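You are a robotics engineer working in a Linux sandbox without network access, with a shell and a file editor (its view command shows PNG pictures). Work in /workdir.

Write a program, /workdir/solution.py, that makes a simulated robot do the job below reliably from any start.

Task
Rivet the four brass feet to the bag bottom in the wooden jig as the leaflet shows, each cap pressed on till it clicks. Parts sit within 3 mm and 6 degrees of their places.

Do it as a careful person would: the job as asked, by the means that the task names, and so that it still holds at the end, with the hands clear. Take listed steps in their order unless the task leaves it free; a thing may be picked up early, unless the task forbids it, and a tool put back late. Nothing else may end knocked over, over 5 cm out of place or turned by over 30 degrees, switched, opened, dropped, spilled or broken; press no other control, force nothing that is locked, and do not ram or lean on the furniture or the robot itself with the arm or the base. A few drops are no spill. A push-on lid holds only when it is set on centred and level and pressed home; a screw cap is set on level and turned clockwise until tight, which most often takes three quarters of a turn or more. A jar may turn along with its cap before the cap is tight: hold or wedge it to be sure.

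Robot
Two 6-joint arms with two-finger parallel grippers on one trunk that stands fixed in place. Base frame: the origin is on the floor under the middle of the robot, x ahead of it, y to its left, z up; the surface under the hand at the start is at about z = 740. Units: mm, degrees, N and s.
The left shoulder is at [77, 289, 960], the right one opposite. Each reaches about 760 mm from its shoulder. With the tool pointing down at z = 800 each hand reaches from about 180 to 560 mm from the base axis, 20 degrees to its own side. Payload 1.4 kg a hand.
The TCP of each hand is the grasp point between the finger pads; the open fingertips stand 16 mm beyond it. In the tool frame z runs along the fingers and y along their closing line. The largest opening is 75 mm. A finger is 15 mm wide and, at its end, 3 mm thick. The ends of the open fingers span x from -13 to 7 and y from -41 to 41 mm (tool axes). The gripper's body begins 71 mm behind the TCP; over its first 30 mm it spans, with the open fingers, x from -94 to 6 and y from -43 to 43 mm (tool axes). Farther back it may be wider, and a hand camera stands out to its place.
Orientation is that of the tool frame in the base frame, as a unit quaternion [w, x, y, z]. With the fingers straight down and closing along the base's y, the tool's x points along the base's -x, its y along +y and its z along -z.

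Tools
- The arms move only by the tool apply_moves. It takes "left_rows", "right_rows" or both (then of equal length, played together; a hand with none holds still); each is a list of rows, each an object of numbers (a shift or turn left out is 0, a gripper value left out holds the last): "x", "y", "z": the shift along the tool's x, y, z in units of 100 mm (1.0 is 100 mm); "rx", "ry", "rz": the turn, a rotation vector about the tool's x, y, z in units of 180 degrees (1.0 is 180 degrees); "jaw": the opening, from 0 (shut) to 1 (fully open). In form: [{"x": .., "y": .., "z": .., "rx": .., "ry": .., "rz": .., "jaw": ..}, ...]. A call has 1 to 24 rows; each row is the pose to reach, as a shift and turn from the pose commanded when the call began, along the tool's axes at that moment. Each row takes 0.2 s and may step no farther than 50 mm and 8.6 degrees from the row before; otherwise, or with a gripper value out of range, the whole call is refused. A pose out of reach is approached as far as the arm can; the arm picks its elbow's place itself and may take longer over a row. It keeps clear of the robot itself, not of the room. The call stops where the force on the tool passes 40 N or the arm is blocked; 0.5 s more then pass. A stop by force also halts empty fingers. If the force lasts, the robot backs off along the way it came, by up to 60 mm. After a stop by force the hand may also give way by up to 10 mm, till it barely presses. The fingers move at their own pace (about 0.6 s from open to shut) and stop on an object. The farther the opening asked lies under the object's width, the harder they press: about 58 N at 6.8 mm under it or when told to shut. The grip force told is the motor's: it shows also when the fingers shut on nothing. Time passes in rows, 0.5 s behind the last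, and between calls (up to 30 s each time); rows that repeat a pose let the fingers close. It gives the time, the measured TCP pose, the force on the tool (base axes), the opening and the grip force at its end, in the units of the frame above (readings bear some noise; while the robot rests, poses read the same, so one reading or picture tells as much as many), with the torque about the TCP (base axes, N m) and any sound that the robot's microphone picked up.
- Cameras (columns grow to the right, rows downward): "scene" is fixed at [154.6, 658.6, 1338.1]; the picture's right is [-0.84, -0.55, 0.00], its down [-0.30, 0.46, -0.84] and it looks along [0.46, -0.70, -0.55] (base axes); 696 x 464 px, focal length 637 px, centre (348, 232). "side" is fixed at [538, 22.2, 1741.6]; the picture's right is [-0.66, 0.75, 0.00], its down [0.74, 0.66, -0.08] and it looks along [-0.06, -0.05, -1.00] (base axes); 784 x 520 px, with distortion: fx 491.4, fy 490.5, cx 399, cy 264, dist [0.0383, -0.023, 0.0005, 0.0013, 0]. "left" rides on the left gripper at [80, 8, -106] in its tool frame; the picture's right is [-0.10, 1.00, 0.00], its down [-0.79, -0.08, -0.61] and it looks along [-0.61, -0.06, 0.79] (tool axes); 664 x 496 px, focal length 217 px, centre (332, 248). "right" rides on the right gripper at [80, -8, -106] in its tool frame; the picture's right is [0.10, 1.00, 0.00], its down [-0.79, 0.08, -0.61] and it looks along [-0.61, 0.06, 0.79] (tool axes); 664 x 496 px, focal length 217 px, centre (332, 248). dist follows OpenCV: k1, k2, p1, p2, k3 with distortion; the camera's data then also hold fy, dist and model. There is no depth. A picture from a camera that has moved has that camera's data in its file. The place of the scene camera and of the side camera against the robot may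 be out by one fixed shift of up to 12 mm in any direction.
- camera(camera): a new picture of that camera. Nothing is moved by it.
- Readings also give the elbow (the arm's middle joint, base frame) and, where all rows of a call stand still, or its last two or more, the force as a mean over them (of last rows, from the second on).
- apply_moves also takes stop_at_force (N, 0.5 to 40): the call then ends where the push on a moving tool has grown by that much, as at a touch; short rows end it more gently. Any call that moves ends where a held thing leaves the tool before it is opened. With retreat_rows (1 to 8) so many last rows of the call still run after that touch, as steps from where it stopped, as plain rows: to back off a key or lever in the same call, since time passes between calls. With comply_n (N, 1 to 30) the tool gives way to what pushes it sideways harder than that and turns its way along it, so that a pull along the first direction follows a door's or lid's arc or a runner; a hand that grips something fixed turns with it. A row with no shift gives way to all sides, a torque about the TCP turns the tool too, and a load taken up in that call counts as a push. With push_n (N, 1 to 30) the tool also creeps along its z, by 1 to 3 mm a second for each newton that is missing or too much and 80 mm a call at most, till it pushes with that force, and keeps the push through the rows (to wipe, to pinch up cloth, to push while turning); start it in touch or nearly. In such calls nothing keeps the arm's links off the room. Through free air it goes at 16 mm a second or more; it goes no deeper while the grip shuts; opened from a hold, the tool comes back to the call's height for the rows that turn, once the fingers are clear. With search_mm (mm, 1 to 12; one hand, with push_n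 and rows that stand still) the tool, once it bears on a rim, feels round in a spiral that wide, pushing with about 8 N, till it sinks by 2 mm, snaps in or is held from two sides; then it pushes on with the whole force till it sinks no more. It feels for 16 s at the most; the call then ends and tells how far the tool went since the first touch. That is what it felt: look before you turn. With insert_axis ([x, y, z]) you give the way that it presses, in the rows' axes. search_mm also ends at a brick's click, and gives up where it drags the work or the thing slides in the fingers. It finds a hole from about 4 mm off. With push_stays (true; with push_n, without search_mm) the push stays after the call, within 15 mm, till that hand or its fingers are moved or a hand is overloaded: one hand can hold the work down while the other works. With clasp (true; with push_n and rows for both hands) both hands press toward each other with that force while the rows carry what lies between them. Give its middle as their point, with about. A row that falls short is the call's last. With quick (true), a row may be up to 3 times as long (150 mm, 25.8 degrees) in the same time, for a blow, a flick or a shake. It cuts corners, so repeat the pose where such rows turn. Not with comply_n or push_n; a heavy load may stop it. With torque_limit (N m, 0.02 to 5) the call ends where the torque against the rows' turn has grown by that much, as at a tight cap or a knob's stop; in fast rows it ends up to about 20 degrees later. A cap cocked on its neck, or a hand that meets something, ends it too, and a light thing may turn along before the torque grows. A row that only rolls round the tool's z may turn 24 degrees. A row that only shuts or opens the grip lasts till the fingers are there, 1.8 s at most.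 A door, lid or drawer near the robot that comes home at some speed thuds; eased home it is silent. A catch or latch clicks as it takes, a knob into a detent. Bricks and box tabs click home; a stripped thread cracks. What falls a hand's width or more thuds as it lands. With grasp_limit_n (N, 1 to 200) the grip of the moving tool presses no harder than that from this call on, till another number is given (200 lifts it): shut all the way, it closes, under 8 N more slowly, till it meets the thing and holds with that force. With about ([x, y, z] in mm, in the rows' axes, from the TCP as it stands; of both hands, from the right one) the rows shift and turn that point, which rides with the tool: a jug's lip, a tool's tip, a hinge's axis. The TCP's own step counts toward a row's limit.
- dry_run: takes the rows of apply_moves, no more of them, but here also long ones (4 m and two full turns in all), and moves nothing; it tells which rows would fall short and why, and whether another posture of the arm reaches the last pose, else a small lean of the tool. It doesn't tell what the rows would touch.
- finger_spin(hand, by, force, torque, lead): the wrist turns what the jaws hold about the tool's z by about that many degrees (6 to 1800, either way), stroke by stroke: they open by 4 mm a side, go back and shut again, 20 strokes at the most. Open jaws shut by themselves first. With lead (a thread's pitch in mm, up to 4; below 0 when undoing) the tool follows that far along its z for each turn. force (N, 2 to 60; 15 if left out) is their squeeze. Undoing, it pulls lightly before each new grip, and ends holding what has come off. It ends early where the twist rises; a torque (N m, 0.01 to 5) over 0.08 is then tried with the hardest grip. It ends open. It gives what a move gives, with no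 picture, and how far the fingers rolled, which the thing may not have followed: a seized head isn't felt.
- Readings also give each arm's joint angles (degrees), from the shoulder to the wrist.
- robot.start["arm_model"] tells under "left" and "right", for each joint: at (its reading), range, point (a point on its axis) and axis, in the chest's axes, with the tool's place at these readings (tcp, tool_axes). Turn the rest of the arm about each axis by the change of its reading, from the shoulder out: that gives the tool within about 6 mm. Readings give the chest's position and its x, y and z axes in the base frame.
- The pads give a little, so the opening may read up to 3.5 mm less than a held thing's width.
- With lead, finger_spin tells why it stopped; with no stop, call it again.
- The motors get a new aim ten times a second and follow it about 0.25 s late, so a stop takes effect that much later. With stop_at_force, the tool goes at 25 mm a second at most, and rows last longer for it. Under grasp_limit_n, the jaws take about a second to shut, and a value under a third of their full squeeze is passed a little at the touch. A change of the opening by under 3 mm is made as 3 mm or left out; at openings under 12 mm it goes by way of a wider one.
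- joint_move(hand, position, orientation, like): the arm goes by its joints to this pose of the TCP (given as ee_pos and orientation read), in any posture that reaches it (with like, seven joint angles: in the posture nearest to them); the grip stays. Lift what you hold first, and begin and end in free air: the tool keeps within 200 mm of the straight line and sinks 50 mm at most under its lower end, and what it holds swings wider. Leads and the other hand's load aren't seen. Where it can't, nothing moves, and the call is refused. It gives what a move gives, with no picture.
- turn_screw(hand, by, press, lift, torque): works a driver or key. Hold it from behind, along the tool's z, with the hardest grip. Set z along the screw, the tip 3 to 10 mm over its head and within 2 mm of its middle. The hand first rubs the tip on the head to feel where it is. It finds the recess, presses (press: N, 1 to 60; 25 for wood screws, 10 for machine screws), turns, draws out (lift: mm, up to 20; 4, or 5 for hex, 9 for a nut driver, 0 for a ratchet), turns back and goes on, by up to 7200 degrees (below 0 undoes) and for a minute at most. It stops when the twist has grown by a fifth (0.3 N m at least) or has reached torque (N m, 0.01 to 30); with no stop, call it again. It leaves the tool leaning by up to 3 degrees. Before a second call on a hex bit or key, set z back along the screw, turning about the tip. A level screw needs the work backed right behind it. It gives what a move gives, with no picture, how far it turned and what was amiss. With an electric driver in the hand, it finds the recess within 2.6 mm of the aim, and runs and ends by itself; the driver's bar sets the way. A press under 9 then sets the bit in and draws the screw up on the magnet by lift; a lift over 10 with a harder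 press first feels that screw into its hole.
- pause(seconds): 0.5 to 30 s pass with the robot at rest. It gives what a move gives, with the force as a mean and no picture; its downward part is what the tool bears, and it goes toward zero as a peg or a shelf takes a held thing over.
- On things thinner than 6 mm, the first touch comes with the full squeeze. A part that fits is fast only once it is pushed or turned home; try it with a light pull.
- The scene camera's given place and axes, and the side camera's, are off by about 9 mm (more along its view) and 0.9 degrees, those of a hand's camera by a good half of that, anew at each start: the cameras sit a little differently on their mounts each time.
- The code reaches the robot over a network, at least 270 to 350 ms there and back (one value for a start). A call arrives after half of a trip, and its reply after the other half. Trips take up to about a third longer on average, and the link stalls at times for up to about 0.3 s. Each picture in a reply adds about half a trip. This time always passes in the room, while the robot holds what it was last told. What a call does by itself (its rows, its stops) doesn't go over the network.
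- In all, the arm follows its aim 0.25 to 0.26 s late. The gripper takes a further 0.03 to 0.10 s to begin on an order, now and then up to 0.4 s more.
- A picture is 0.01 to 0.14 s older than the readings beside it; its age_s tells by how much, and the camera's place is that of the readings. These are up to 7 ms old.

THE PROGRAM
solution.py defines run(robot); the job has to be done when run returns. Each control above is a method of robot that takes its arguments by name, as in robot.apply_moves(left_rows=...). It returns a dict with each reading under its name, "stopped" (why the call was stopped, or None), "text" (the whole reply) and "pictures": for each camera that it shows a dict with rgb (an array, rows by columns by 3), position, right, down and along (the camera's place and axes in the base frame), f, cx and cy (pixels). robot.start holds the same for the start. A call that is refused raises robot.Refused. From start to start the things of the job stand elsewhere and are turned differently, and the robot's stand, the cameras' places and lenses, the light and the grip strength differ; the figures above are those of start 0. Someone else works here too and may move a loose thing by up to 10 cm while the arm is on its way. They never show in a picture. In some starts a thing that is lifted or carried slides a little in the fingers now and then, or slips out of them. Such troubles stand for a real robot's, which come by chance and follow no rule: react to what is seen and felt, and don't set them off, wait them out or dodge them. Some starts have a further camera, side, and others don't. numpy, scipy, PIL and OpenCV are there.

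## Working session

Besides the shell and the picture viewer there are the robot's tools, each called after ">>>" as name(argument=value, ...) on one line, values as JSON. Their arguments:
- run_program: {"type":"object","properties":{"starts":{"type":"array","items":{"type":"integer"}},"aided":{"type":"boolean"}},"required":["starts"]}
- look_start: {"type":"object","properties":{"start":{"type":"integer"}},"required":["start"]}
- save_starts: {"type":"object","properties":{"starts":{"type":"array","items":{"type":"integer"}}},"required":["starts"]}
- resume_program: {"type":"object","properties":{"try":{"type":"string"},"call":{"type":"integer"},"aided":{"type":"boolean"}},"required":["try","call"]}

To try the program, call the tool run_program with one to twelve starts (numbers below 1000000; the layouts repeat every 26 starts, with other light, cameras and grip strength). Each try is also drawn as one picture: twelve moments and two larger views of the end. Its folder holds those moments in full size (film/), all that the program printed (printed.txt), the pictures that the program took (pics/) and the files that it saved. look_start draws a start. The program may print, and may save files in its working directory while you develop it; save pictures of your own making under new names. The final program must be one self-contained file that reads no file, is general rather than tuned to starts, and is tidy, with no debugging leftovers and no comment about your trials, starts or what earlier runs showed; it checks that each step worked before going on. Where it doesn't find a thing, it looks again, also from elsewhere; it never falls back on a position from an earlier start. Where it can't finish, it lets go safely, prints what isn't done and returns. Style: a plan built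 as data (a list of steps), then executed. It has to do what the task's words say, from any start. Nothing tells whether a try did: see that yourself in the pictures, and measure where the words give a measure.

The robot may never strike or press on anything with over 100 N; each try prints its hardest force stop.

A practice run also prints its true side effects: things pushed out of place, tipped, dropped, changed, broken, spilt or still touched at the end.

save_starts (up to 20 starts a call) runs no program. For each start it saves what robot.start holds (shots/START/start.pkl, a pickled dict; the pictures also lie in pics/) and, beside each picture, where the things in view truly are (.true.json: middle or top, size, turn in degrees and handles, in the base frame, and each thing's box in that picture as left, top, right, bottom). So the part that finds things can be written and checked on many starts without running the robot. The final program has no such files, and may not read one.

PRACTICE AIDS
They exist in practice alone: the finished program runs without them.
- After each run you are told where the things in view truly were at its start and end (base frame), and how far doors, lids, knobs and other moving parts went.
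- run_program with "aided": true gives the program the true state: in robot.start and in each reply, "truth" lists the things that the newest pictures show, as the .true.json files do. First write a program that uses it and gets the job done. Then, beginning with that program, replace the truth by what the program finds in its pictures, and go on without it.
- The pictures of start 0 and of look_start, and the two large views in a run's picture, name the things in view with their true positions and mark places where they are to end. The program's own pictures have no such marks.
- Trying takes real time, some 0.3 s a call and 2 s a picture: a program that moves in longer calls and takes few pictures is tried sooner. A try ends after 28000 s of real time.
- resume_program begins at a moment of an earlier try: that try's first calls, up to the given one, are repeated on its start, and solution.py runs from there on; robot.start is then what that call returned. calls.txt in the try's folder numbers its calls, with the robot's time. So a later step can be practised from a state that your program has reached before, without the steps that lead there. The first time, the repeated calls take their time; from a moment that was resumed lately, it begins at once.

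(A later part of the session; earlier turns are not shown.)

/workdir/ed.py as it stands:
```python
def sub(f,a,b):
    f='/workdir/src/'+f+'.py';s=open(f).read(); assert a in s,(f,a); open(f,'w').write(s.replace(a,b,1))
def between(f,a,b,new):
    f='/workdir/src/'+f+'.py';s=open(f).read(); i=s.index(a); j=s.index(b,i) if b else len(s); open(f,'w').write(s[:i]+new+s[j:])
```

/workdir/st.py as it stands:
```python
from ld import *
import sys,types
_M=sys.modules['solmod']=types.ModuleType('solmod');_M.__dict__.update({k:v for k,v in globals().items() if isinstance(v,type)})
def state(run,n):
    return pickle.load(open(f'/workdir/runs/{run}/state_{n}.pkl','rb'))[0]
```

```bash
cd /workdir && cat src/holds.py
```

```text
Hold = namedtuple("Hold", "cost arm grip pose")
TIP_CORNERS = np.array([(FINGER_FRONT, 0.0, FINGER_TIP), (FINGER_BACK[0], 0.0, FINGER_TIP)])
PAD_MIDDLE = np.array([1.0, 0.0, 14.0])
NARROW, SELF_RIGHTING = 7.0, 31.0


def pinch(height, R, along=0.0):
    """The grip on a thing whose upright axis runs between the pads, the fingertips' ends at a height on it."""
    p = np.array([along, 0.0, 0.0]) - R @ PAD_MIDDLE
    p[2] = height - (TIP_CORNERS @ R.T)[:, 2].min()
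    return Pose(p, R).inv()


def tilt_left(part, grip):
    """The least tilt at which a part can be set down from a grip: so small that it rights itself, or else one at which it rests."""
    lean = math.degrees(math.atan2(grip.R[2, 0], -grip.R[2, 2]))
    left = lean - np.clip(lean, -25.0, 40.0)
    return left if abs(left) < SELF_RIGHTING else math.copysign(min([tilt for tilt in part.resting_tilts if tilt > abs(left) - 4.0], default=180.0), lean)


def grips(thing):
    """The ways to hold a thing, as its pose in the tool frame, each with how awkward it is."""
    if isinstance(thing, Part) and not thing.upright:
        ways = [(shallowness, Pose(point) @ Pose(UP * waist, tool_axes(0.0, lean)).inv()) for waist, leans in thing.waists for lean in leans
                for shallowness, point in ((0.0, PAD_MIDDLE - UP), (40.0, PAD_MIDDLE + 1.3 * UP))]
        ends = Pose(PAD_MIDDLE - 3.0 * UP, rot([1, 0, 0], 90.0) @ rot(UP, 90.0)) @ Pose(-UP * thing.height / 2)
        return [(shallowness + (tilt_left(thing, grip) / 15.0) ** 2, grip) for shallowness, grip in ways] + [(39.0, ends)]
    if isinstance(thing, Part):
        return [((lean / 20.0) ** 2, pinch(thing.pinch_height, tool_axes(0.0, lean))) for lean in range(0, 51, 5)]
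    if isinstance(thing, Rest):
        return [((lean / 25.0) ** 2 + 0.1 * (depth + 10.0) + abs(along + 45.0) / 50.0, pinch(depth, tool_axes(90.0, lean)) @ Pose((rail, -along, 0.0)))
                for lean in range(0, 46, 5) for rail in (-45.0, 45.0)
                for along, depth in ((-62.0, -10.0), (-45.0, -10.0), (-28.0, -10.0), (-3.0, -6.0), (0.0, -6.0), (3.0, -6.0))]
    end = thing.slabs[0].half[0] - 18.0
    return [(((lean + 10.0) / 25.0) ** 2 + min((roll / 4.0) ** 2, abs(roll) / 1.5) + 2.5 * math.sqrt(abs(along) / 40.0) + 1.5 * (4.5 - depth),
             pinch(thing.height - depth - thing.width / 2 * abs(math.sin(math.radians(roll))), tool_axes(yaw, lean, roll), along))
            for yaw in thing.turns for lean in range(-35, 31, 5) for roll in range(-12, 13, 3)
            for along in (-end, -20.0, 0.0, 20.0, end) for depth in (4.5, thing.height - 0.8)]


def face_grips(plate):
    """The ways to pinch a plate by its faces at a long edge, the fingers a little steeper than it lies."""
    return [((lean / 25.0) ** 2 + ((slant - 8.0) / 8.0) ** 2 + abs(along) / 30.0 + (10.0 - depth) / 2.0 + raised / 3.0,
             Pose(FINGER_TIP * UP) @ Pose((along, side * (depth - plate.width / 2), plate.height / 2 + raised), tool_axes(0.0, lean, side * (90.0 - slant))).inv()
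             @ Pose(R=rot(UP, turn)))
            for turn in plate.turns for side in (1.0, -1.0) for lean in range(-30, 31, 10) for slant in (0.0, 8.0, 16.0, 24.0)
            for along in (-30.0, 0.0, 30.0) for depth in (10.0, 7.0) for raised in (0.0, 3.0)]


def upward(tool):
    """The steepest way up that keeps to the planes of the pads."""
    return unit(UP - tool.R[2, 1] * tool.R[:, 1])


def room(tool, opening, things):
    """How much room the gripper has to spare; it needs more the farther from the fingertips."""
    points = gripper_points(opening)
    need, points = 0.04 * np.linalg.norm(points[:, ::2] - PAD_MIDDLE[::2], axis=1), tool(points)
    return min((points[:, 2] - need).min() - TABLE_Z, gap_between(points, things, need + 1.0, 12.0))


def best_turn(arm, thing, pose, grip, opening, things, lift=0.0, spare=6.0, in_place=False):
    """Of the thing's turns, the best pose to hold it in, with its cost (infinite where there is none).

    A part that is yet to be set down turns about the upright, anything else about its own axis."""
    things = [other for other in things if other is not thing]
    axis = pose.R[:, 2] if in_place or isinstance(thing, Plate) else UP
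    options = []
    for turn in thing.turns:
        turned = pose.moved(turn=axis * turn)
        q = arm.joints(turned @ grip.inv(), spare)
        if q is not None:
            options.append((arm.strain(q) + thing.swing_cost(turned), turned))
    best = (math.inf, None)
    for cost, turned in sorted(options, key=lambda option: option[0]):
        if cost >= best[0]:
            break
        tool = turned @ grip.inv()
        if arm.joints(tool.moved(upward(tool) * (30.0 + thing.height))) is not None and room(tool.moved(UP * lift), opening, things) > 0.0:
            crowding = 1.0 / (0.3 + max(room(tool.moved(UP * (lift + 5.0)), opening + 4.0, things), 0.0) / 2.0)
            eye = tool(arm.calibration.mount.p)
            hidden = 1.0 - unhidden(turned(thing.hull[::7]) + UP * 2.0, eye, things).mean()
            best = min(best, (cost + crowding + 3.0 * hidden, turned), key=lambda option: option[0])
    return best


def best_hold(arms, thing, seat, things, most=math.inf, fall=4.0, ways=grips):
    """The best way to take a thing to a seat in one go, with the thing's pose as the grip takes it; it has no arm where there is none.

    A plate may be let go so far above its seat as fall says."""
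    best = Hold(most, None, None, None)
    lift = 0.0 if isinstance(thing, Part) else fall
    for awkward, grip in sorted(ways(thing), key=lambda option: option[0]):
        jaws = thing.jaws(grip)
        for arm in arms:
            if awkward < best.cost:
                cost, turned = best_turn(arm, thing, thing.pose, grip, jaws.approach, things, in_place=True)
                if turned is None and isinstance(thing, Part):
                    cost, turned = best_turn(arm, thing, thing.pose, grip, jaws.width + NARROW, things, 1.0, in_place=True)
                    cost += 3.0
                if seat and awkward + cost < best.cost:
                    cost += best_turn(arm, thing, seat, thing.squeezed(grip), jaws.release, things, lift)[0]
                if awkward + cost < best.cost:
                    best = Hold(awkward + cost, arm, grip, turned)
    return best


def best_press(arms, cap, things):
    """The best way to stand the front edge of the shut fingertips on a cap."""
    grips = [((lean / 20.0) ** 2, Pose(TIP_CORNERS[0]) @ Pose((-1.0, 0.0, cap.height), tool_axes(0.0, lean)).inv()) for lean in range(10, 41, 5)]
    options = [(awkward, arm, grip, *best_turn(arm, cap, cap.pose, grip, 0.0, things)) for awkward, grip in grips for arm in arms]
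    return min((Hold(awkward + cost, pose and arm, grip, pose) for awkward, arm, grip, cost, pose in options), key=lambda hold: hold.cost)


class Slides:
    """The ways along which the rest can be slid with its load, on a grid of shifts and turns from its home."""
    GRID = np.stack(np.meshgrid(np.arange(-160.0, 31.0, 10.0), np.arange(-240.0, 241.0, 10.0), np.arange(-60.0, 61.0, 6.0), indexing="ij"), axis=-1)
    WEIGHTS = np.array([1.0, 1.0, 2.5])
    MOVES = np.indices((3, 3, 3)).transpose(1, 2, 3, 0) - 1
    STEPS = np.linalg.norm(MOVES * (GRID[1, 1, 1] - GRID[0, 0, 0]) * WEIGHTS, axis=3)

    def __init__(self, rest, things):
        self.rest, self.load = rest, [thing for thing in things if rest.carries(thing)]
        self.fixed = [thing for thing in things if thing is not rest and thing not in self.load]
        gaps = self.gaps(rest.hull[::2], self.fixed)
        for plate in self.load:
            gaps = np.minimum(gaps, self.gaps((rest.pose.inv() @ plate.pose)(plate.hull[::2]), self.fixed))
        self.start = self.cell(rest.pose)
        toll = np.where(gaps > min(gaps[self.start] - 1.0, 6.0), 2.0 * np.maximum(16.0 - gaps, 0.0), np.inf)
        self.lengths, before = np.full(toll.shape, np.inf), None
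        self.lengths[self.start] = 0.0
        while not np.array_equal(self.lengths, before):
            before = self.lengths
            self.lengths = np.minimum(before, ndimage.grey_erosion(before, structure=-self.STEPS, mode="nearest") + toll)

    def gaps(self, points, things):
        """The least distance from these points of the rest to the things, all over the grid."""
        distances = np.min([thing.distance(MAP) for thing in things], axis=0)
        turned = [self.rest.home.moved(turn=UP * turn)(points) - MAP[0, 0] for turn in self.GRID[0, 0, :, 2]]
        return np.stack([ndimage.map_coordinates(distances, np.moveaxis(self.GRID[:, :, :1, :2] + at[:, :2], -1, 0) / CELL, order=0).min(axis=2)
                         for at in turned], axis=2)

    def cell(self, pose, among=True):
        misfit = np.linalg.norm((self.GRID - self.rest.home.offset_to(pose)[[0, 1, 5]]) * self.WEIGHTS, axis=3)
        return np.unravel_index(np.where(among, misfit, np.inf).argmin(), misfit.shape)

    def pose(self, cell):
        x, y, turn = self.GRID[cell]
        return self.rest.home.moved((x, y, 0.0), UP * turn)

    def way(self, cell):
        """The poses from the rest's own to a cell."""
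        way, lengths = [], np.pad(self.lengths, 1, constant_values=np.inf)
        while cell != self.start:
            way.append(self.pose(cell))
            around = lengths[tuple(slice(k, k + 3) for k in cell)] + np.where(self.STEPS > 0, self.STEPS, np.inf)
            cell = tuple(cell + self.MOVES.reshape(-1, 3)[around.argmin()])
        return [self.rest.pose] + way[::-1]

    def riders(self, pose):
        """The load as it lies with the rest at a pose."""
        return [type(plate)(pose @ self.rest.pose.inv() @ plate.pose) for plate in self.load]

    def best_drag(self, arms, way):
        """The best way to hold a rail all along a way."""
        best = Hold(math.inf, None, None, None)
        for awkward, grip in sorted(grips(self.rest), key=lambda option: option[0]):
            for arm in arms if awkward < best[0] else ():
                tools = [pose @ grip.inv() for pose in way[:-1:2] + way[-1:]]
                postures = [arm.joints(tool, 4.0) for tool in tools]
                if all(q is not None for q in postures) and awkward + max(map(arm.strain, postures)) < best[0]:
                    ends = [best_turn(arm, self.rest, pose, grip, self.rest.crosswise.approach, self.fixed + self.riders(pose))[0] for pose in (way[0], way[-1])]
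                    cost = awkward + max(*map(arm.strain, postures), *ends)
                    if cost < best[0] and all(room(tool, self.rest.width, self.fixed) > 2.0 for tool in tools):
                        best = Hold(cost, arm, grip, way[0])
        return best

    def best_for(self, arms, plate, seat, most):
        """The slide after which a plate on the rest goes best to its seat, if that costs under most: the way and the hold."""
        holds = [(awkward + best_turn(arm, plate, seat, grip, plate.crosswise.release, self.fixed, 4.0)[0], arm, grip.inv())
                 for awkward, grip in sorted(grips(plate), key=lambda option: option[0]) if awkward < 2.1 for arm in arms]
        holds = sorted((hold for hold in holds if hold[0] < 4.0), key=lambda hold: hold[0])[:14:2]
        cells = {(rows[min(k, len(rows) - 1)], y, turn) for y, turn in np.ndindex(self.lengths.shape[1:]) if y % 2 == 0
                 for rows in [np.flatnonzero(np.isfinite(self.lengths[:, y, turn]))] for k in (1, 4) if len(rows)}

        def promise(cell):
            pose = self.riders(self.pose(cell))[self.load.index(plate)].pose
            postures = [(cost, arm, arm.joints(pose @ tool, 6.0)) for cost, arm, tool in holds
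                        if np.linalg.norm((pose.p - arm_base(arm.hand))[:2]) < 680.0]
            return min([cost + arm.strain(q) for cost, arm, q in postures if q is not None], default=math.inf) + self.lengths[cell] / 120.0

        best = (most, None)
        for _, cell in sorted((promise(cell), cell) for cell in cells)[:30:2]:
            way, bother = self.way(cell), self.lengths[cell] / 120.0
            riders = self.riders(way[-1])
            cost = bother + best_hold(arms, riders[self.load.index(plate)], seat, self.fixed + riders + [Rest(way[-1])], best[0] - bother)[0]
            if cost < best[0] - 0.5:
                drag = self.best_drag(arms, way)
                best = min(best, (cost + 0.3 * drag.cost, (way, drag)), key=lambda option: option[0])
        return best[1]
```

```bash
cd /workdir && cat src/job.py
```

```text
class Job:
    """The steps of the job.  Each raises Trouble unless it has seen that it worked, and may be begun again."""

    def __init__(self, robot):
        self.arms = [Arm(robot, hand) for hand in SIDE]
        self.bench = Bench()
        self.missed_at, self.clicks_before, self.last_trouble = None, 0, None

    def turn_to(self, arm):
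        """Gets the other arm out of this one's way."""
        for other in self.arms:
            if other is not arm:
                park(other, self.bench.things)

    def nearest_arm(self, point):
        return min(self.arms, key=lambda arm: np.linalg.norm(point - arm_base(arm.hand)) + 0.1 * np.linalg.norm(point - arm.tool.p))

    def tour(self, arm, stops):
        """Views from this arm; each stop is a target, a distance, a swing and a lean."""
        self.turn_to(arm)
        return [view for stop in stops for view in look_at(self.bench, arm, *stop)]

    def look_round(self, point):
        """Views of a point and what lies round it."""
        return self.tour(self.nearest_arm(point), [((*point[:2], REST_Z), *stop) for stop in ((290, 0, 10), (210, 45, 15), (210, -45, 15), (220, 0, 35))])

    def look_all_over(self):
        return [view for arm in self.arms for view in self.tour(
            arm, [((x, y * SIDE[arm.hand], TABLE_Z), 260, 0, lean) for x, lean in ((330, 0), (490, 10), (660, 30)) for y in (50, 210, 370)])]

    def find_jig(self):
        bench = self.bench
        for arm in self.arms:
            for y, distance, swing in ((30, 340, 0), (-40, 300, 30), (60, 380, -30)):
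                near = np.array([480.0, y * SIDE[arm.hand], REST_Z])
                for view in self.tour(arm, [(near, distance, swing, 15)]):
                    bench.find_jig(view, near)
                    if bench.jig:
                        return bench.anchor(arm, view)
        raise Trouble("the jig is not to be seen")

    def survey(self):
        """Calibrates each arm on the jig and finds everything else."""
        bench, views, jig = self.bench, [], self.bench.jig.pose.p
        for arm in self.arms:
            side = SIDE[arm.hand]
            own = self.tour(arm, [(jig, 330, 0, 15), (jig, 270, 45, 5), (jig, 270, -45, 25), ((620, 260 * side, TABLE_Z), 300, 0, 25),
                                  ((340, 260 * side, TABLE_Z), 300, 0, 0), ((330, 0, TABLE_Z), 260, 0, 0),
                                  (jig + (130, 0, 0), 230, 0, 30), (jig, 190, 20, 20)])
            bench.calibrate(arm, own)
            views += own
        for _ in range(2):
            bench.find_plates(views)
            if bench.rest:
                bench.find_scenery(views)
                bench.find_parts(views)
            if len(bench.feet + bench.caps) == 2 * len(HOLES):
                return
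            views += self.look_all_over()
        if not bench.rest:
            raise Trouble("the red panel and the stiffener are not to be seen")

    def seek(self, kind):
        """Looks for the parts of a kind that are missing: first where one was last seen, then all over."""
        parts, views = self.bench.parts(kind), []
        for more_views, least in ((lambda: [] if self.missed_at is None else self.look_round(self.missed_at), 0.3), (self.look_all_over, 0.15)):
            views += more_views() if len(parts) < len(HOLES) else []
            while views and len(parts) < len(HOLES) and (part := self.bench.find_stray(views, kind, self.missed_at, least)):
                parts.append(part)

    def standing(self, kind):
        """The parts of a kind that stand; finds those that are missing and stands up those that lie."""
        parts = self.bench.parts(kind)
        for _ in range(9):
            self.seek(kind)
            fallen = next((part for part in parts if not part.upright), None)
            if not fallen:
                break
            self.stage(fallen, self.seat_of(kind))
            self.forget(fallen)
        return [part for part in parts if part.upright]

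    def forget(self, part):
        self.bench.parts(type(part)).remove(part)
        self.missed_at = part.pose.p

    def seat_of(self, kind, hole=None):
        return self.bench.jig.pose @ Pose(UP * kind.seat_height + (0.0 if hole is None else HOLES[hole]))

    def carry(self, thing, hold, seat, entry=0.0):
        """Takes a thing to a seat, or back again where it doesn't go in."""
        bench, arm = self.bench, hold.arm
        if not arm:
            raise Trouble(f"neither hand can take the {thing.name}")
        self.turn_to(arm)
        take(bench, thing, hold)
        origin = thing.pose
        lift(bench, arm)
        try:
            put(bench, arm, seat, entry)
        except Trouble as trouble:
            if not isinstance(trouble, Lost):
                put(bench, arm, origin)
                let_go(arm)
            raise
        let_go(arm)
        thing.pose = seat

    def stage(self, part, seat):
        """Sets a part down, as upright as the grip allows, at a free place from which it goes easily to its seat."""
        bench = self.bench
        hold = best_hold(self.arms, part, None, bench.things)
        if not hold.arm:
            raise Lost(part, "can't be taken as it seems to lie")
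        tilt = 0.0 if part.upright else tilt_left(part, hold.grip)
        tilted = rot([0, 1, 0], tilt)
        stance = Pose(-UP * (part.hull @ tilted[2]).min(), tilted)
        others = [thing for thing in bench.things if thing is not part]
        spots = [flat_pose(x, y, TABLE_Z) for x in range(300, 581, 20) for y in range(-320, 321, 20)]
        spots = [spot for spot in spots if min(thing.distance(spot.p + 6.0 * UP) for thing in others) > 40.0 and bench.in_work_area(spot.p)]
        spots.sort(key=lambda spot: np.linalg.norm(spot.p - seat.p + (70.0, 0.0, 0.0)) + 0.3 * np.linalg.norm(spot.p - part.pose.p))
        for most, stride in ((3.5, 1), (12.0, 3), (math.inf, 5)):
            for spot in spots[::stride]:
                cost, turned = best_turn(hold.arm, part, spot @ stance, hold.grip, part.jaws(hold.grip).release, others, 2.0)
                if cost < 3.0 and best_hold(self.arms, type(part)(spot if abs(tilt) < SELF_RIGHTING else turned), seat if part.upright else None, others, most).arm:
                    return self.carry(part, hold, turned)
        raise Trouble(f"there is no free place for the {part.name}")

    def fetch(self, parts, seat):
        """Takes the handiest of these parts to a seat; gives the part and the arm."""
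        def handiest(goal, most):
            return min(((part, best_hold(self.arms, part, goal, self.bench.things, most)) for part in parts), key=lambda option: option[1].cost)

        part, hold = handiest(seat, 4.5)
        if not hold.arm:
            part = handiest(None, math.inf)[0]
            self.stage(part, seat)
            hold = best_hold(self.arms, part, seat, self.bench.things)
        self.carry(part, hold, seat, part.entry)
        return part, hold.arm

    def confirm(self, arm, thing, seat):
        inspect(self.bench, arm, thing)
        if not sits_at(thing, seat):
            raise Lost(thing, "does not sit in its place")

    def seat_part(self, kind, hole):
        """Sees to it that a part sits at a hole, and gives the part."""
        seat, parts = self.seat_of(kind, hole), self.standing(kind)
        part = next((part for part in parts if sits_at(part, seat)), None)
        if not part:
            loose = [part for part in parts if not any(sits_at(part, self.seat_of(kind, other)) for other in range(len(HOLES)))]
            if not loose:
                raise Trouble(f"a {kind.name} is missing")
            part, arm = self.fetch([part for part in loose if np.linalg.norm(part.pose.p - seat.p) < 24.0] or loose, seat)
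            self.confirm(arm, part, seat)
        part.pose = seat
        return part

    def rivet(self, hole):
        """Pushes a cap onto a post and, unless it has clicked by then, presses it till it does."""
        cap = self.seat_part(Cap, hole)
        if self.clicks() == self.clicks_before:
            hold = best_press(self.arms, cap, self.bench.things)
            if not hold.arm:
                raise Trouble("neither hand can press the cap")
            self.turn_to(hold.arm)
            press_home(self.bench, hold)
            if self.clicks() == self.clicks_before:
                self.confirm(hold.arm, cap, cap.pose)
                raise Trouble("the cap did not click")
        self.clicks_before = self.clicks()

    def clicks(self):
        return sum(arm.clicks for arm in self.arms)

    def lay_flat(self, plate):
        """Pinches a plate that lies aslant by its raised edge and lets it down on the rest; tells whether a hand can."""
        bench, far_edge = self.bench, Pose((0.0, plate.width / 2, 0.0))
        for tilt in (25.0, 35.0, 45.0):
            shelf = bench.rest.shelf @ far_edge @ Pose(R=rot([1, 0, 0], -tilt)) @ far_edge.inv()
            hold = best_hold(self.arms, plate, shelf, bench.things, 12.0, ways=face_grips)
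            if hold.arm:
                self.carry(plate, hold, shelf)
                self.look_for(plate)
                return True
        return False

    def shelve(self, plate):
        """Lays a plate back on the rest."""
        hold = best_hold(self.arms, plate, self.bench.rest.shelf, self.bench.things, fall=12.0)
        if not (plate.tilt > 10.0 and hold.cost > 8.0 and self.lay_flat(plate)):
            self.carry(plate, hold, self.bench.rest.shelf)

    def bring_nearer(self, plate, seat):
        """Slides the rest, or perches the plate on the posts, so that a hand can take it by its middle."""
        bench = self.bench
        perch = bench.jig.pose @ PERCH
        relay = best_hold(self.arms, plate, perch, bench.things, fall=10.0)
        if bench.rest.carries(plate):
            slides = Slides(bench.rest, bench.things)
            found = slides.best_for(self.arms, plate, seat, min(relay.cost - 1.0, 14.0))
            if found:
                self.turn_to(found[1].arm)
                return slide(bench, slides, *found)
        if plate.tilt > 10.0 and relay.cost > 8.0 and self.lay_flat(plate):
            return
        caps = [cap for cap in bench.caps if cap.pose.p[0] > bench.jig.pose.p[0] and bench.rest.distance(cap.pose.p) < 220.0]
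        if caps and not relay.arm:
            return self.stage(min(caps, key=lambda cap: bench.rest.distance(cap.pose.p)), self.seat_of(Cap))
        self.carry(plate, relay, perch)

    def check_feet(self):
        """Sees that all feet stand in their pockets, after standing there again those that were knocked out."""
        bench = self.bench
        feet = [self.seat_part(Foot, hole) for hole in range(len(HOLES))]
        for pair in (feet[0::2], feet[1::2]):
            middle = (pair[0].pose.p + pair[1].pose.p) / 2
            arm = self.nearest_arm(middle)
            self.turn_to(arm)
            views = from_two_sides(bench, arm, middle)
            for foot in pair:
                seat = foot.pose
                if not (measure(bench, views, foot) and sits_at(foot, seat)):
                    raise Lost(foot, "does not sit in its place")
                foot.pose = seat

    def lay_panel(self):
        """Lays the panel on the feet.  Where it has fallen over them and they may have been knocked, it goes back to the rest first."""
        bench, panel = self.bench, self.bench.panel

        def hides_feet():
            return not bench.rest.carries(panel) and bench.jig.distance(panel.pose(panel.hull)).min() < 25.0

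        if hides_feet() and (isinstance(self.last_trouble, Jammed) or len(bench.feet) < len(HOLES)):
            self.shelve(panel)
            if hides_feet():
                raise Trouble("the red panel still lies over the feet")
        if not hides_feet():
            self.check_feet()
        self.lay_plate(panel)

    def lay_stiffener(self):
        self.lay_plate(self.bench.stiffener)

    def lay_plate(self, plate):
        seat = self.seat_of(plate)
        for _ in range(0 if sits_at(plate, seat) else 5):
            hold = best_hold(self.arms, plate, seat, self.bench.things, 6.0)
            if hold.arm:
                self.carry(plate, hold, seat, plate.entry)
                self.confirm(hold.arm, plate, seat)
                break
            self.bring_nearer(plate, seat)
        if not sits_at(plate, seat):
            raise Trouble(f"the {plate.name} is out of reach")
        plate.pose = min((seat.moved(turn=UP * turn) for turn in plate.turns), key=lambda pose: np.abs(pose.offset_to(plate.pose)).sum())
        self.clicks_before = self.clicks()

    def return_rest(self):
        bench, rest = self.bench, self.bench.rest

        def astray():
            return np.linalg.norm(rest.home.offset_to(rest.pose)[[0, 1, 5]] * (1.0, 1.0, 1.7)) > 25.0

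        if astray():
            slides = Slides(rest, bench.things)
            way = slides.way(slides.cell(rest.home, np.isfinite(slides.lengths)))
            hold = slides.best_drag(self.arms, way)
            if hold.arm and len(way) > 1:
                self.turn_to(hold.arm)
                slide(bench, slides, way, hold)
        if astray():
            raise Trouble("the rest is not back in its place")

    def check_work(self):
        """Looks at the finished bottom from both hands."""
        bench = self.bench
        for arm in self.arms:
            self.turn_to(arm)
            inspect(bench, arm, bench.stiffener)
            if sits_at(bench.stiffener, self.seat_of(Stiffener)):
                return
        raise Trouble("the bottom does not lie flat in the jig")

    def withdraw(self):
        for arm in sorted(self.arms, key=lambda arm: abs(arm.tool.p[1])):
            park(arm, self.bench.things, RESTING)

    def recover(self, trouble):
        """Frees the hands, and looks for what was lost."""
        bench, self.last_trouble = self.bench, trouble
        lost = [trouble.thing] if isinstance(trouble, Lost) else []
        for arm in self.arms:
            if arm.load and arm.load not in lost:
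                lost.append(arm.load)
                arm.lower_to_touch()
            if arm.load:
                let_go(arm)
            if arm.tool.p[2] < TABLE_Z + 130.0:
                rise(arm, 20.0)
        for arm in self.arms:
            arm.regain_aim()
        for thing in lost:
            if isinstance(thing, Part):
                self.forget(thing)
                bench.blanks.append(thing.pose.p)
            else:
                self.look_for(thing)

    def look_for(self, thing):
        """Finds a plate or the rest again, and looks what else has been shifted with it."""
        bench, views = self.bench, self.look_round(thing.pose.p)
        if not bench.find_again(views, thing):
            views = self.look_all_over()
            bench.find_again(best_views(views, thing.pose.p, [], 4), thing)
        for other in (bench.rest, bench.panel, bench.stiffener):
            if other is not thing and (other is bench.rest or bench.rest.carries(other)):
                refit(bench, views, other, 21.0)
        if thing is bench.panel:
            for foot in [foot for foot in bench.feet if is_gone(bench, views, foot)]:
                self.forget(foot)


Step = namedtuple("Step", "goal action arguments vital", defaults=((), True))
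PLAN = [
    Step("find the jig", Job.find_jig),
    Step("find the parts", Job.survey),
    *(Step(f"stand foot {hole + 1} in its pocket", Job.seat_part, (Foot, hole)) for hole in range(len(HOLES))),
    Step("lay the red panel on the feet", Job.lay_panel),
    Step("lay the stiffener on the panel", Job.lay_stiffener),
    Step("put the panel rest back", Job.return_rest, vital=False),
    *(Step(f"press cap {hole + 1} on till it clicks", Job.rivet, (hole,), vital=False) for hole in range(len(HOLES))),
    Step("see that the bottom lies flat in the jig", Job.check_work, vital=False),
    Step("take the hands clear", Job.withdraw),
]
TRIES = 8


def attempt(job, step, troubles):
    """Tries a step, recovering after each trouble; tells whether it got done."""
    for arm in job.arms:
        arm.balks.clear()
    for _ in range(TRIES):
        try:
            step.action(job, *step.arguments)
            return True
        except troubles as trouble:
            print(f"{step.goal}: {trouble}")
            try:
                job.recover(trouble)
            except troubles as further:
                print(f"recovering: {further}")
    return False


def run(robot):
    job, troubles, undone = Job(robot), (Trouble, robot.Refused), []
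    for step in PLAN:
        blocked = step is not PLAN[-1] and any(earlier.vital for earlier in undone)
        if blocked or not attempt(job, step, troubles):
            undone.append(step)
    print("Not done: " + "; ".join(step.goal for step in undone) if undone else "All four feet are riveted.")
```

```bash
cd /workdir && cat t92.py; cat res.sh; time OMP_NUM_THREADS=1 python t92.py 051_start192 364 stiffener
```

```text
from st import *
import time,sys
np.set_printoptions(precision=2,suppress=True,linewidth=200)
job=state(sys.argv[1],int(sys.argv[2])); b=job.bench; p=getattr(b,sys.argv[3])
for a in job.arms: a.balks=[]
print('jig',b.jig.pose.p,b.jig.pose.yaw,'panel',b.panel.pose.p)
print('plate',p.pose.p,p.pose.yaw,p.tilt); print('rest',b.rest.pose.p,b.rest.pose.yaw)
h=p.pose(p.hull); print('low',h[:,2].min(),'high',h[:,2].max(),'x',h[:,0].min(),h[:,0].max())
seat=job.seat_of(p)
def tl(T): return 'lean%.0f roll%.0f yaw%.0f' % (math.degrees(math.asin(-T.R[2, 0])), math.degrees(math.asin(T.R[2, 1])), (T.yaw + 360) % 360 - 180)
for name,goal,kw in (('none',None,{}),('faces none',None,dict(ways=face_grips))):
    t=time.time(); h=best_hold(job.arms,p,goal,b.things,**kw); print(name,h.cost,h.arm and (h.arm.hand,tl(h.pose@h.grip.inv()),h.grip.inv().p),time.time()-t)
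far_edge=Pose((0.0,p.width/2,0.0))
for tilt in (25.,35.,45.):
    shelf=b.rest.shelf@far_edge@Pose(R=rot([1,0,0],-tilt))@far_edge.inv()
    h=best_hold(job.arms,p,shelf,b.things,ways=face_grips); print(tilt,h.cost,h.arm and h.arm.hand)
others=[t for t in b.things if t is not p]
rooms=sorted(((room(p.pose@g.inv(),p.jaws(g).approach,others),aw,g.inv().p.round(1).tolist(),tl(p.pose@g.inv())) for aw,g in face_grips(p)),reverse=True)
for r in rooms[:12]: print(r)
#!/bin/bash
# usage: res.sh run call [steps] [extra modules] -> solution.py that resumes from that state
cd /workdir; python - "$@" <<'Q'
import sys,base64
open('src/resume.py','w').write('RESUME = %r\nFIRST_CALL = %s\nSTEPS = %s\n'%(base64.b64encode(open(f'runs/{sys.argv[1]}/state_{sys.argv[2]}.pkl','rb').read()).decode(),sys.argv[2],(sys.argv[3:]or[0])[0]))
Q
./mk.sh devlog resume "${@:4}"
jig [469.95 -32.73 756.  ] -88.34401090428359 panel [469.95 -32.73 764.3 ]
plate [508.69  17.92 756.62] -86.64312761555627 43.05763774781219
rest [550.36 138.33 754.  ] -43.93942423145094
low 739.4904086006502 high 776.6780617157307 x 485.7270409422936 534.3881982566238
none inf None 0.6016409397125244
faces none inf None 2.49973726272583
25.0 inf None
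35.0 inf None
45.0 inf None
(np.float64(-0.762615505639622), 6.5, [0.0, -32.4, 11.5], 'lean0 roll-23 yaw93')
(np.float64(-0.794430270597025), 6.5, [0.0, -32.4, 11.5], 'lean-0 roll23 yaw-87')
(np.float64(-0.8580598005120583), 7.5, [30.0, -32.4, 11.5], 'lean0 roll-23 yaw93')
(np.float64(-0.889874565469575), 7.5, [30.0, -32.4, 11.5], 'lean-0 roll23 yaw-87')
(np.float64(-1.5624121153130437), 6.66, [-2.8, -32.2, 11.4], 'lean-9 roll-23 yaw89')
(np.float64(-1.59374354250341), 6.66, [2.8, -32.2, 11.4], 'lean-9 roll23 yaw-83')
(np.float64(-1.65785641018548), 7.66, [27.2, -32.2, 11.4], 'lean-9 roll-23 yaw89')
(np.float64(-1.6658444167283832), 6.66, [-2.8, -32.2, 11.4], 'lean9 roll23 yaw-91')
(np.float64(-1.6891878373759601), 7.66, [32.8, -32.2, 11.4], 'lean-9 roll23 yaw-83')
(np.float64(-1.7046953864445058), 6.66, [2.8, -32.2, 11.4], 'lean9 roll-23 yaw97')
(np.float64(-1.7612887116008196), 7.66, [27.2, -32.2, 11.4], 'lean9 roll23 yaw-91')
(np.float64(-1.8001396813169421), 7.66, [32.8, -32.2, 11.4], 'lean9 roll-23 yaw97')
real	0m12.860s
user	0m12.690s
sys	0m0.087s
```

```bash
cd /workdir && cp -r src src_051 && python - <<'Q'
from ed import *
sub('holds','''for slant in (0.0, 8.0, 16.0, 24.0)
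            for along in (-30.0, 0.0, 30.0) for depth in (10.0, 7.0) for raised in (0.0, 3.0)]''','''for slant in (0.0, 8.0, 16.0, 24.0, 32.0)
            for along in (-30.0, 0.0, 30.0) for depth in (10.0, 7.0) for raised in (0.0, 3.0, 5.0)]''')
Q
./mk.sh devlog; time OMP_NUM_THREADS=1 python t92.py 051_start192 364 stiffener; cat src/hands.py
```

```text
2385 solution.py
jig [469.95 -32.73 756.  ] -88.34401090428359 panel [469.95 -32.73 764.3 ]
plate [508.69  17.92 756.62] -86.64312761555627 43.05763774781219
rest [550.36 138.33 754.  ] -43.93942423145094
low 739.4904086006502 high 776.6780617157307 x 485.7270409422936 534.3881982566238
none inf None 0.7050435543060303
faces none 7.835576694087599 ('right', 'lean0 roll-23 yaw93', array([  0.  , -32.42,  13.51])) 4.218485355377197
25.0 inf None
35.0 inf None
45.0 8.683876712170623 right
(np.float64(2.2742831601271627), 12.166666666666666, [0.0, -31.4, 15.5], 'lean0 roll-15 yaw93')
(np.float64(2.242468395169646), 12.166666666666666, [0.0, -31.4, 15.5], 'lean-0 roll15 yaw-87')
(np.float64(2.1788388652547264), 13.166666666666666, [30.0, -31.4, 15.5], 'lean0 roll-15 yaw93')
(np.float64(2.147024100297096), 13.166666666666666, [30.0, -31.4, 15.5], 'lean-0 roll15 yaw-87')
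(np.float64(1.4038335907700565), 12.326666666666666, [2.8, -31.2, 15.3], 'lean-10 roll15 yaw-84')
(np.float64(1.3397207230879866), 13.326666666666666, [27.2, -31.2, 15.3], 'lean-9 roll-15 yaw91')
(np.float64(1.3083892958975065), 13.326666666666666, [32.8, -31.2, 15.3], 'lean-10 roll15 yaw-84')
(np.float64(1.3038215973724974), 12.326666666666666, [-2.8, -31.2, 15.3], 'lean9 roll15 yaw-89')
(np.float64(1.2649706276561474), 12.326666666666666, [2.8, -31.2, 15.3], 'lean10 roll-15 yaw96')
(np.float64(1.2083773024998337), 13.326666666666666, [27.2, -31.2, 15.3], 'lean9 roll15 yaw-89')
(np.float64(1.169526332783711), 13.326666666666666, [32.8, -31.2, 15.3], 'lean10 roll-15 yaw96')
(np.float64(0.8129486330087383), 11.5, [0.0, -31.4, 13.5], 'lean0 roll-15 yaw93')
FEELERS = np.vstack([np.zeros((2, 3)), ring(1.6, 5)[0][[0, 2, 4, 1, 3]]])


def spread_in(R, shifts, turns):
    """The covariance of a pose from its spreads along and about the axes R."""
    root = np.kron(np.eye(2), R) * np.concatenate([shifts, turns])
    return root @ root.T


def refit(bench, views, thing, reach):
    """Sets a lying thing's pose by close views; tells whether they show it within reach of its place."""
    if not views:
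        return False
    if isinstance(thing, Part):
        rough, _ = best_pose(views, thing, [thing.pose], grid(reach, 0.7))
        pose, share, count = fit_thing(views, thing, rough, bench.things, lying(2.0, 4.0), (3, 2, 2))
    elif thing.tilt > 15.0:
        pose, share, count = fit_thing(views, thing, thing.pose, bench.things, np.full(6, 1.0), (3, 2, 2))
    else:
        pose, share, count = find_flat(views, thing, thing.pose, bench.things, reach, 4.0)
    if share >= 0.55 and count >= 10:
        thing.pose = pose
    return thing.pose is pose


def is_gone(bench, views, part):
    """Whether the views show a part's place without the part."""
    _, share, count = fit_thing(views, part, part.pose, bench.things, (1.0, 1.0, 1.0, 4.0, 4.0, 1e-3), (2, 2))
    return count > 60 and share < 0.45


def look_at(bench, arm, target, distance, swing=0.0, lean=15.0):
    """A list of one view of the target, or of none where the arm has no viewpoint for it."""
    pose = viewpoint(arm, np.array(target, float), distance, bench.things, swing, lean)
    if pose is None:
        return []
    travel(arm, pose, bench.things)
    return [bench.look(arm)]


def see_load(bench, arm):
    """Looks whether the held thing has slid or swung in the fingers, and measures how it sits there now."""
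    thing, view = arm.load, bench.look(arm)
    axes, pads = arm.tool.R, arm.tool(PAD_MIDDLE)
    swung = [Pose(pads).moved(turn=axes[:, 1] * angle) @ Pose(-pads) @ thing.pose for angle in (0, -4, 4, -8, 8, -13, 13, -20, 20)]
    if isinstance(thing, Part) and thing.tilt > 60.0:
        return
    if isinstance(thing, Part):
        options = [(evidence(view, thing, [bench.jig], pose.moved(-UP * drop)) - 0.1 * k, pose.moved(-UP * drop))
                   for k, pose in enumerate(swung) for drop in range(-3, 11)]
        score, slid = max(options, key=lambda option: option[0])
        if score > max(score for score, _ in options[1:6]) + 4.0:
            pose, share, _ = fit_thing([view], thing, slid, [], spread_in(axes, (0.5, 0.3, 1.0), (0.3, 2.0, 0.3)), (2, 2))
            thing.pose = pose if share > 0.55 else thing.pose
    else:
        spread = spread_in(axes, (2.0, 0.6, 1.0), (2.0, 2.0, 1.0))
        pose, share, _ = fit_thing([view], thing, thing.pose, bench.things, spread, (4, 3, 2, 2))
        if share < 0.65:
            rough, _ = best_pose([view], thing, swung, grid(12.0, 1.0, axes.T[::2]))
            slid, better, _ = fit_thing([view], thing, rough, bench.things, spread, (3, 2, 2))
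            pose = slid if better > share + 0.15 else pose
        thing.pose = pose
    arm.grip = arm.tool.inv() @ thing.pose


def take(bench, thing, hold):
    """Looks, and closes on the thing; raises Lost where it is gone."""
    arm, jaws, thing.pose = hold.arm, thing.jaws(hold.grip), hold.pose
    others = [other for other in bench.things if other is not thing]

    def tool(height):
        closed = thing.pose @ hold.grip.inv()
        return closed.moved(upward(closed) * height)

    arm.jaw = jaws.approach if room(tool(0.0), jaws.approach, others) > 0.0 else jaws.width + NARROW
    travel(arm, tool(30.0 + thing.height), bench.things)
    seen = refit(bench, [bench.look(arm)], thing, 12.0)
    if not seen:
        if not refit(bench, look_at(bench, arm, thing.pose.p, 200.0), thing, 12.0):
            raise Lost(thing)
        travel(arm, tool(30.0 + thing.height), bench.things)
    arm.glide(tool(14.0), 8.0)
    if seen and not refit(bench, [bench.look(arm, False)], thing, 3.0):
        arm.glide(tool(30.0 + thing.height))
        if not refit(bench, [bench.look(arm)], thing, 3.0):
            raise Lost(thing)
        arm.glide(tool(14.0), 8.0)
    arm.settle(tool(0.0), 1.3)
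    arm.balks.append(arm.q)
    if arm.miss(tool(0.0)) > 4.5:
        raise Trouble(f"the fingers do not get to the {thing.name}")
    if isinstance(thing, Plate) or thing.tilt > 45.0:
        if room(tool(-1.5), arm.jaw, others) < 0.0:
            arm.glide(tool(-4.0), 3.0, True)
        elif arm.tool.p[2] > tool(1.0).p[2]:
            arm.glide(tool(-1.5), 3.0, True)
    arm.grasp(thing.squeeze)
    grip = arm.tool.inv() @ thing.pose
    grip.p[1] = hold.grip.p[1]
    arm.load, arm.grip = thing, thing.squeezed(grip)
    arm.check_load()
    arm.balks.pop()
    spread = spread_in(arm.tool.R, (1.5, 0.4, 0.8), (0.3, 0.3, 1.0)) if isinstance(thing, Part) else lying(2.0, 2.0)
    view = bench.look(arm)
    pose, share, _ = fit_thing([view], thing, thing.pose, bench.things, spread, (3, 2, 2))
    if share > 0.5:
        thing.pose, arm.grip = pose, arm.tool.inv() @ pose


def lift(bench, arm):
    arm.glide(arm.tool.moved(UP * 22.0), 8.0)
    see_load(bench, arm)


def let_go(arm):
    """Opens the fingers and lifts them clear."""
    opening, arm.load = arm.load.jaws(arm.grip).release, None
    arm.set_jaw(opening)
    rise(arm, 30.0, upward(arm.tool))


def put(bench, arm, place, entry=0.0):
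    """Sets the held thing down at a place that it enters over the last entry millimetres, and keeps hold of it."""
    thing, release = arm.load, arm.load.jaws(arm.grip).release
    others = [other for other in bench.things if other is not thing]
    drop = 4 if isinstance(thing, Part) else 9 if entry else 16

    def plan():
        for tilt in (0.0, 12.0, -12.0) if isinstance(thing, Part) and not entry else (0.0,):
            turned = best_turn(arm, thing, place @ Pose(R=rot(arm.grip.R[1], tilt)), arm.grip, release, others, drop, 1.0)[1]
            if turned:
                return turned
        raise Trouble(f"the {thing.name} can't be brought to its place as it is held")

    def tool(height, aside=0.0):
        return seat.moved(UP * height + aside) @ arm.grip.inv()

    def lowest():
        return next((height for height in range(drop) if room(tool(height), release, others) > -1.0), drop)

    def is_feasible():
        return arm.joints(tool(entry + 7.0)) is not None and room(tool(max(entry + 7.0, drop)), release, others) > -3.0

    def hover(aside):
        nonlocal seat
        for _ in range(3):
            if not is_feasible():
                seat = plan()
                travel(arm, tool(entry + 20.0), bench.things)
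            arm.glide(tool(max(entry + 7.0, lowest() + 4.0), aside), 5.0)
            see_load(bench, arm)
            if is_feasible():
                return arm.settle(tool(max(entry + 3.0, lowest()), aside), 0.9 if entry else 3.0)
        raise Trouble(f"the {thing.name} keeps sliding in the fingers")

    seat, clicks = plan(), arm.clicks
    travel(arm, tool(entry + 20.0), bench.things)
    see_load(bench, arm)
    for misses, aside in enumerate(FEELERS):
        hover(aside)
        end = lowest()
        arm.glide(tool(end - 2.5, aside), 3.0, True)
        see_load(bench, arm)
        if not entry or arm.clicks > clicks or (thing.pose.p - seat.p)[2] < max((0.4 + 0.05 * misses) * entry, end + 2.0):
            return
    raise Jammed(f"the {thing.name} does not go into its place")


def press_home(bench, hold):
    """Stands the shut fingertips on a cap and presses till it clicks."""
    arm = hold.arm
    arm.jaw, clicks = 0.0, arm.clicks

    def tool(height):
        return hold.pose.moved(UP * height) @ hold.grip.inv()

    travel(arm, tool(25.0), bench.things)
    bench.look(arm)
    arm.settle(tool(8.0), 1.3)
    arm.glide(tool(-3.0), 3.0, True)
    if arm.clicks == clicks:
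        arm.press(TIP_CORNERS[0], (14.0, 19.0, 25.0))
    if arm.clicks == clicks:
        arm.balks.append(arm.q)
    rise(arm, 30.0)


def slide(bench, slides, way, hold):
    """Takes the rest by a rail and slides it along a way, with the plates that lie on it."""
    arm, rest = hold.arm, bench.rest
    places = [rest.pose.inv() @ plate.pose for plate in slides.load]
    take(bench, rest, hold)
    try:
        line = [arm.calibration.joints(pose.moved(UP * 0.5) @ arm.grip.inv()) for pose in way[1:]]
        arm.follow([q for q in line if q is not None], 8.0, True)
        arm.settle(way[-1].moved(UP * 0.5) @ arm.grip.inv(), 2.5, 2, True)
        let_go(arm)
    finally:
        rest.pose = flat_pose(*rest.pose.p[:2], REST_Z, rest.pose.yaw)
        for plate, place in zip(slides.load, places):
            plate.pose = rest.pose @ place
    views = look_at(bench, arm, rest.pose.p, 220.0, 0.0, 25.0)
    for thing in [rest] + slides.load:
        refit(bench, views, thing, 12.0)


def sits_at(thing, seat):
    """Whether a thing's pose is that of its seat, however it is turned there."""
    points = HOLES if isinstance(thing, Plate) else np.outer((0.3, 0.7), UP * thing.height)
    misfit = np.abs(thing.pose(points)[:, None] - seat(points) - 0.8 * UP).max(axis=2).min(axis=1)
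    return misfit.max() < 3.0


def from_two_sides(bench, arm, point):
    return [view for swing in (30.0, -30.0) for view in look_at(bench, arm, point, 180.0, swing)]


def measure(bench, views, thing):
    """Measures how a thing that was set down lies; tells whether it is seen there."""
    rough, _ = best_pose(views, thing, [thing.pose.moved(UP * rise) for rise in np.arange(0.0, thing.entry + 1.0, 1.5)], grid(5.0, 1.0))
    spread = (2.0, 2.0, 2.0, 3.0, 3.0, 1e-3 if isinstance(thing, Part) else 2.0)
    thing.pose, share, _ = max((fit_thing(views, thing, pose, bench.things, spread, (3, 2, 2)) for pose in (thing.pose, rough)), key=lambda fit: fit[1])
    return share >= (0.72 if isinstance(thing, Foot) else 0.55) and not wrong_colour(views, thing, thing.pose, bench.things)


def inspect(bench, arm, thing):
    if not measure(bench, from_two_sides(bench, arm, thing.pose.p), thing):
        raise Lost(thing, "is not to be seen where it was put")
real	0m22.644s
user	0m22.367s
sys	0m0.047s
```

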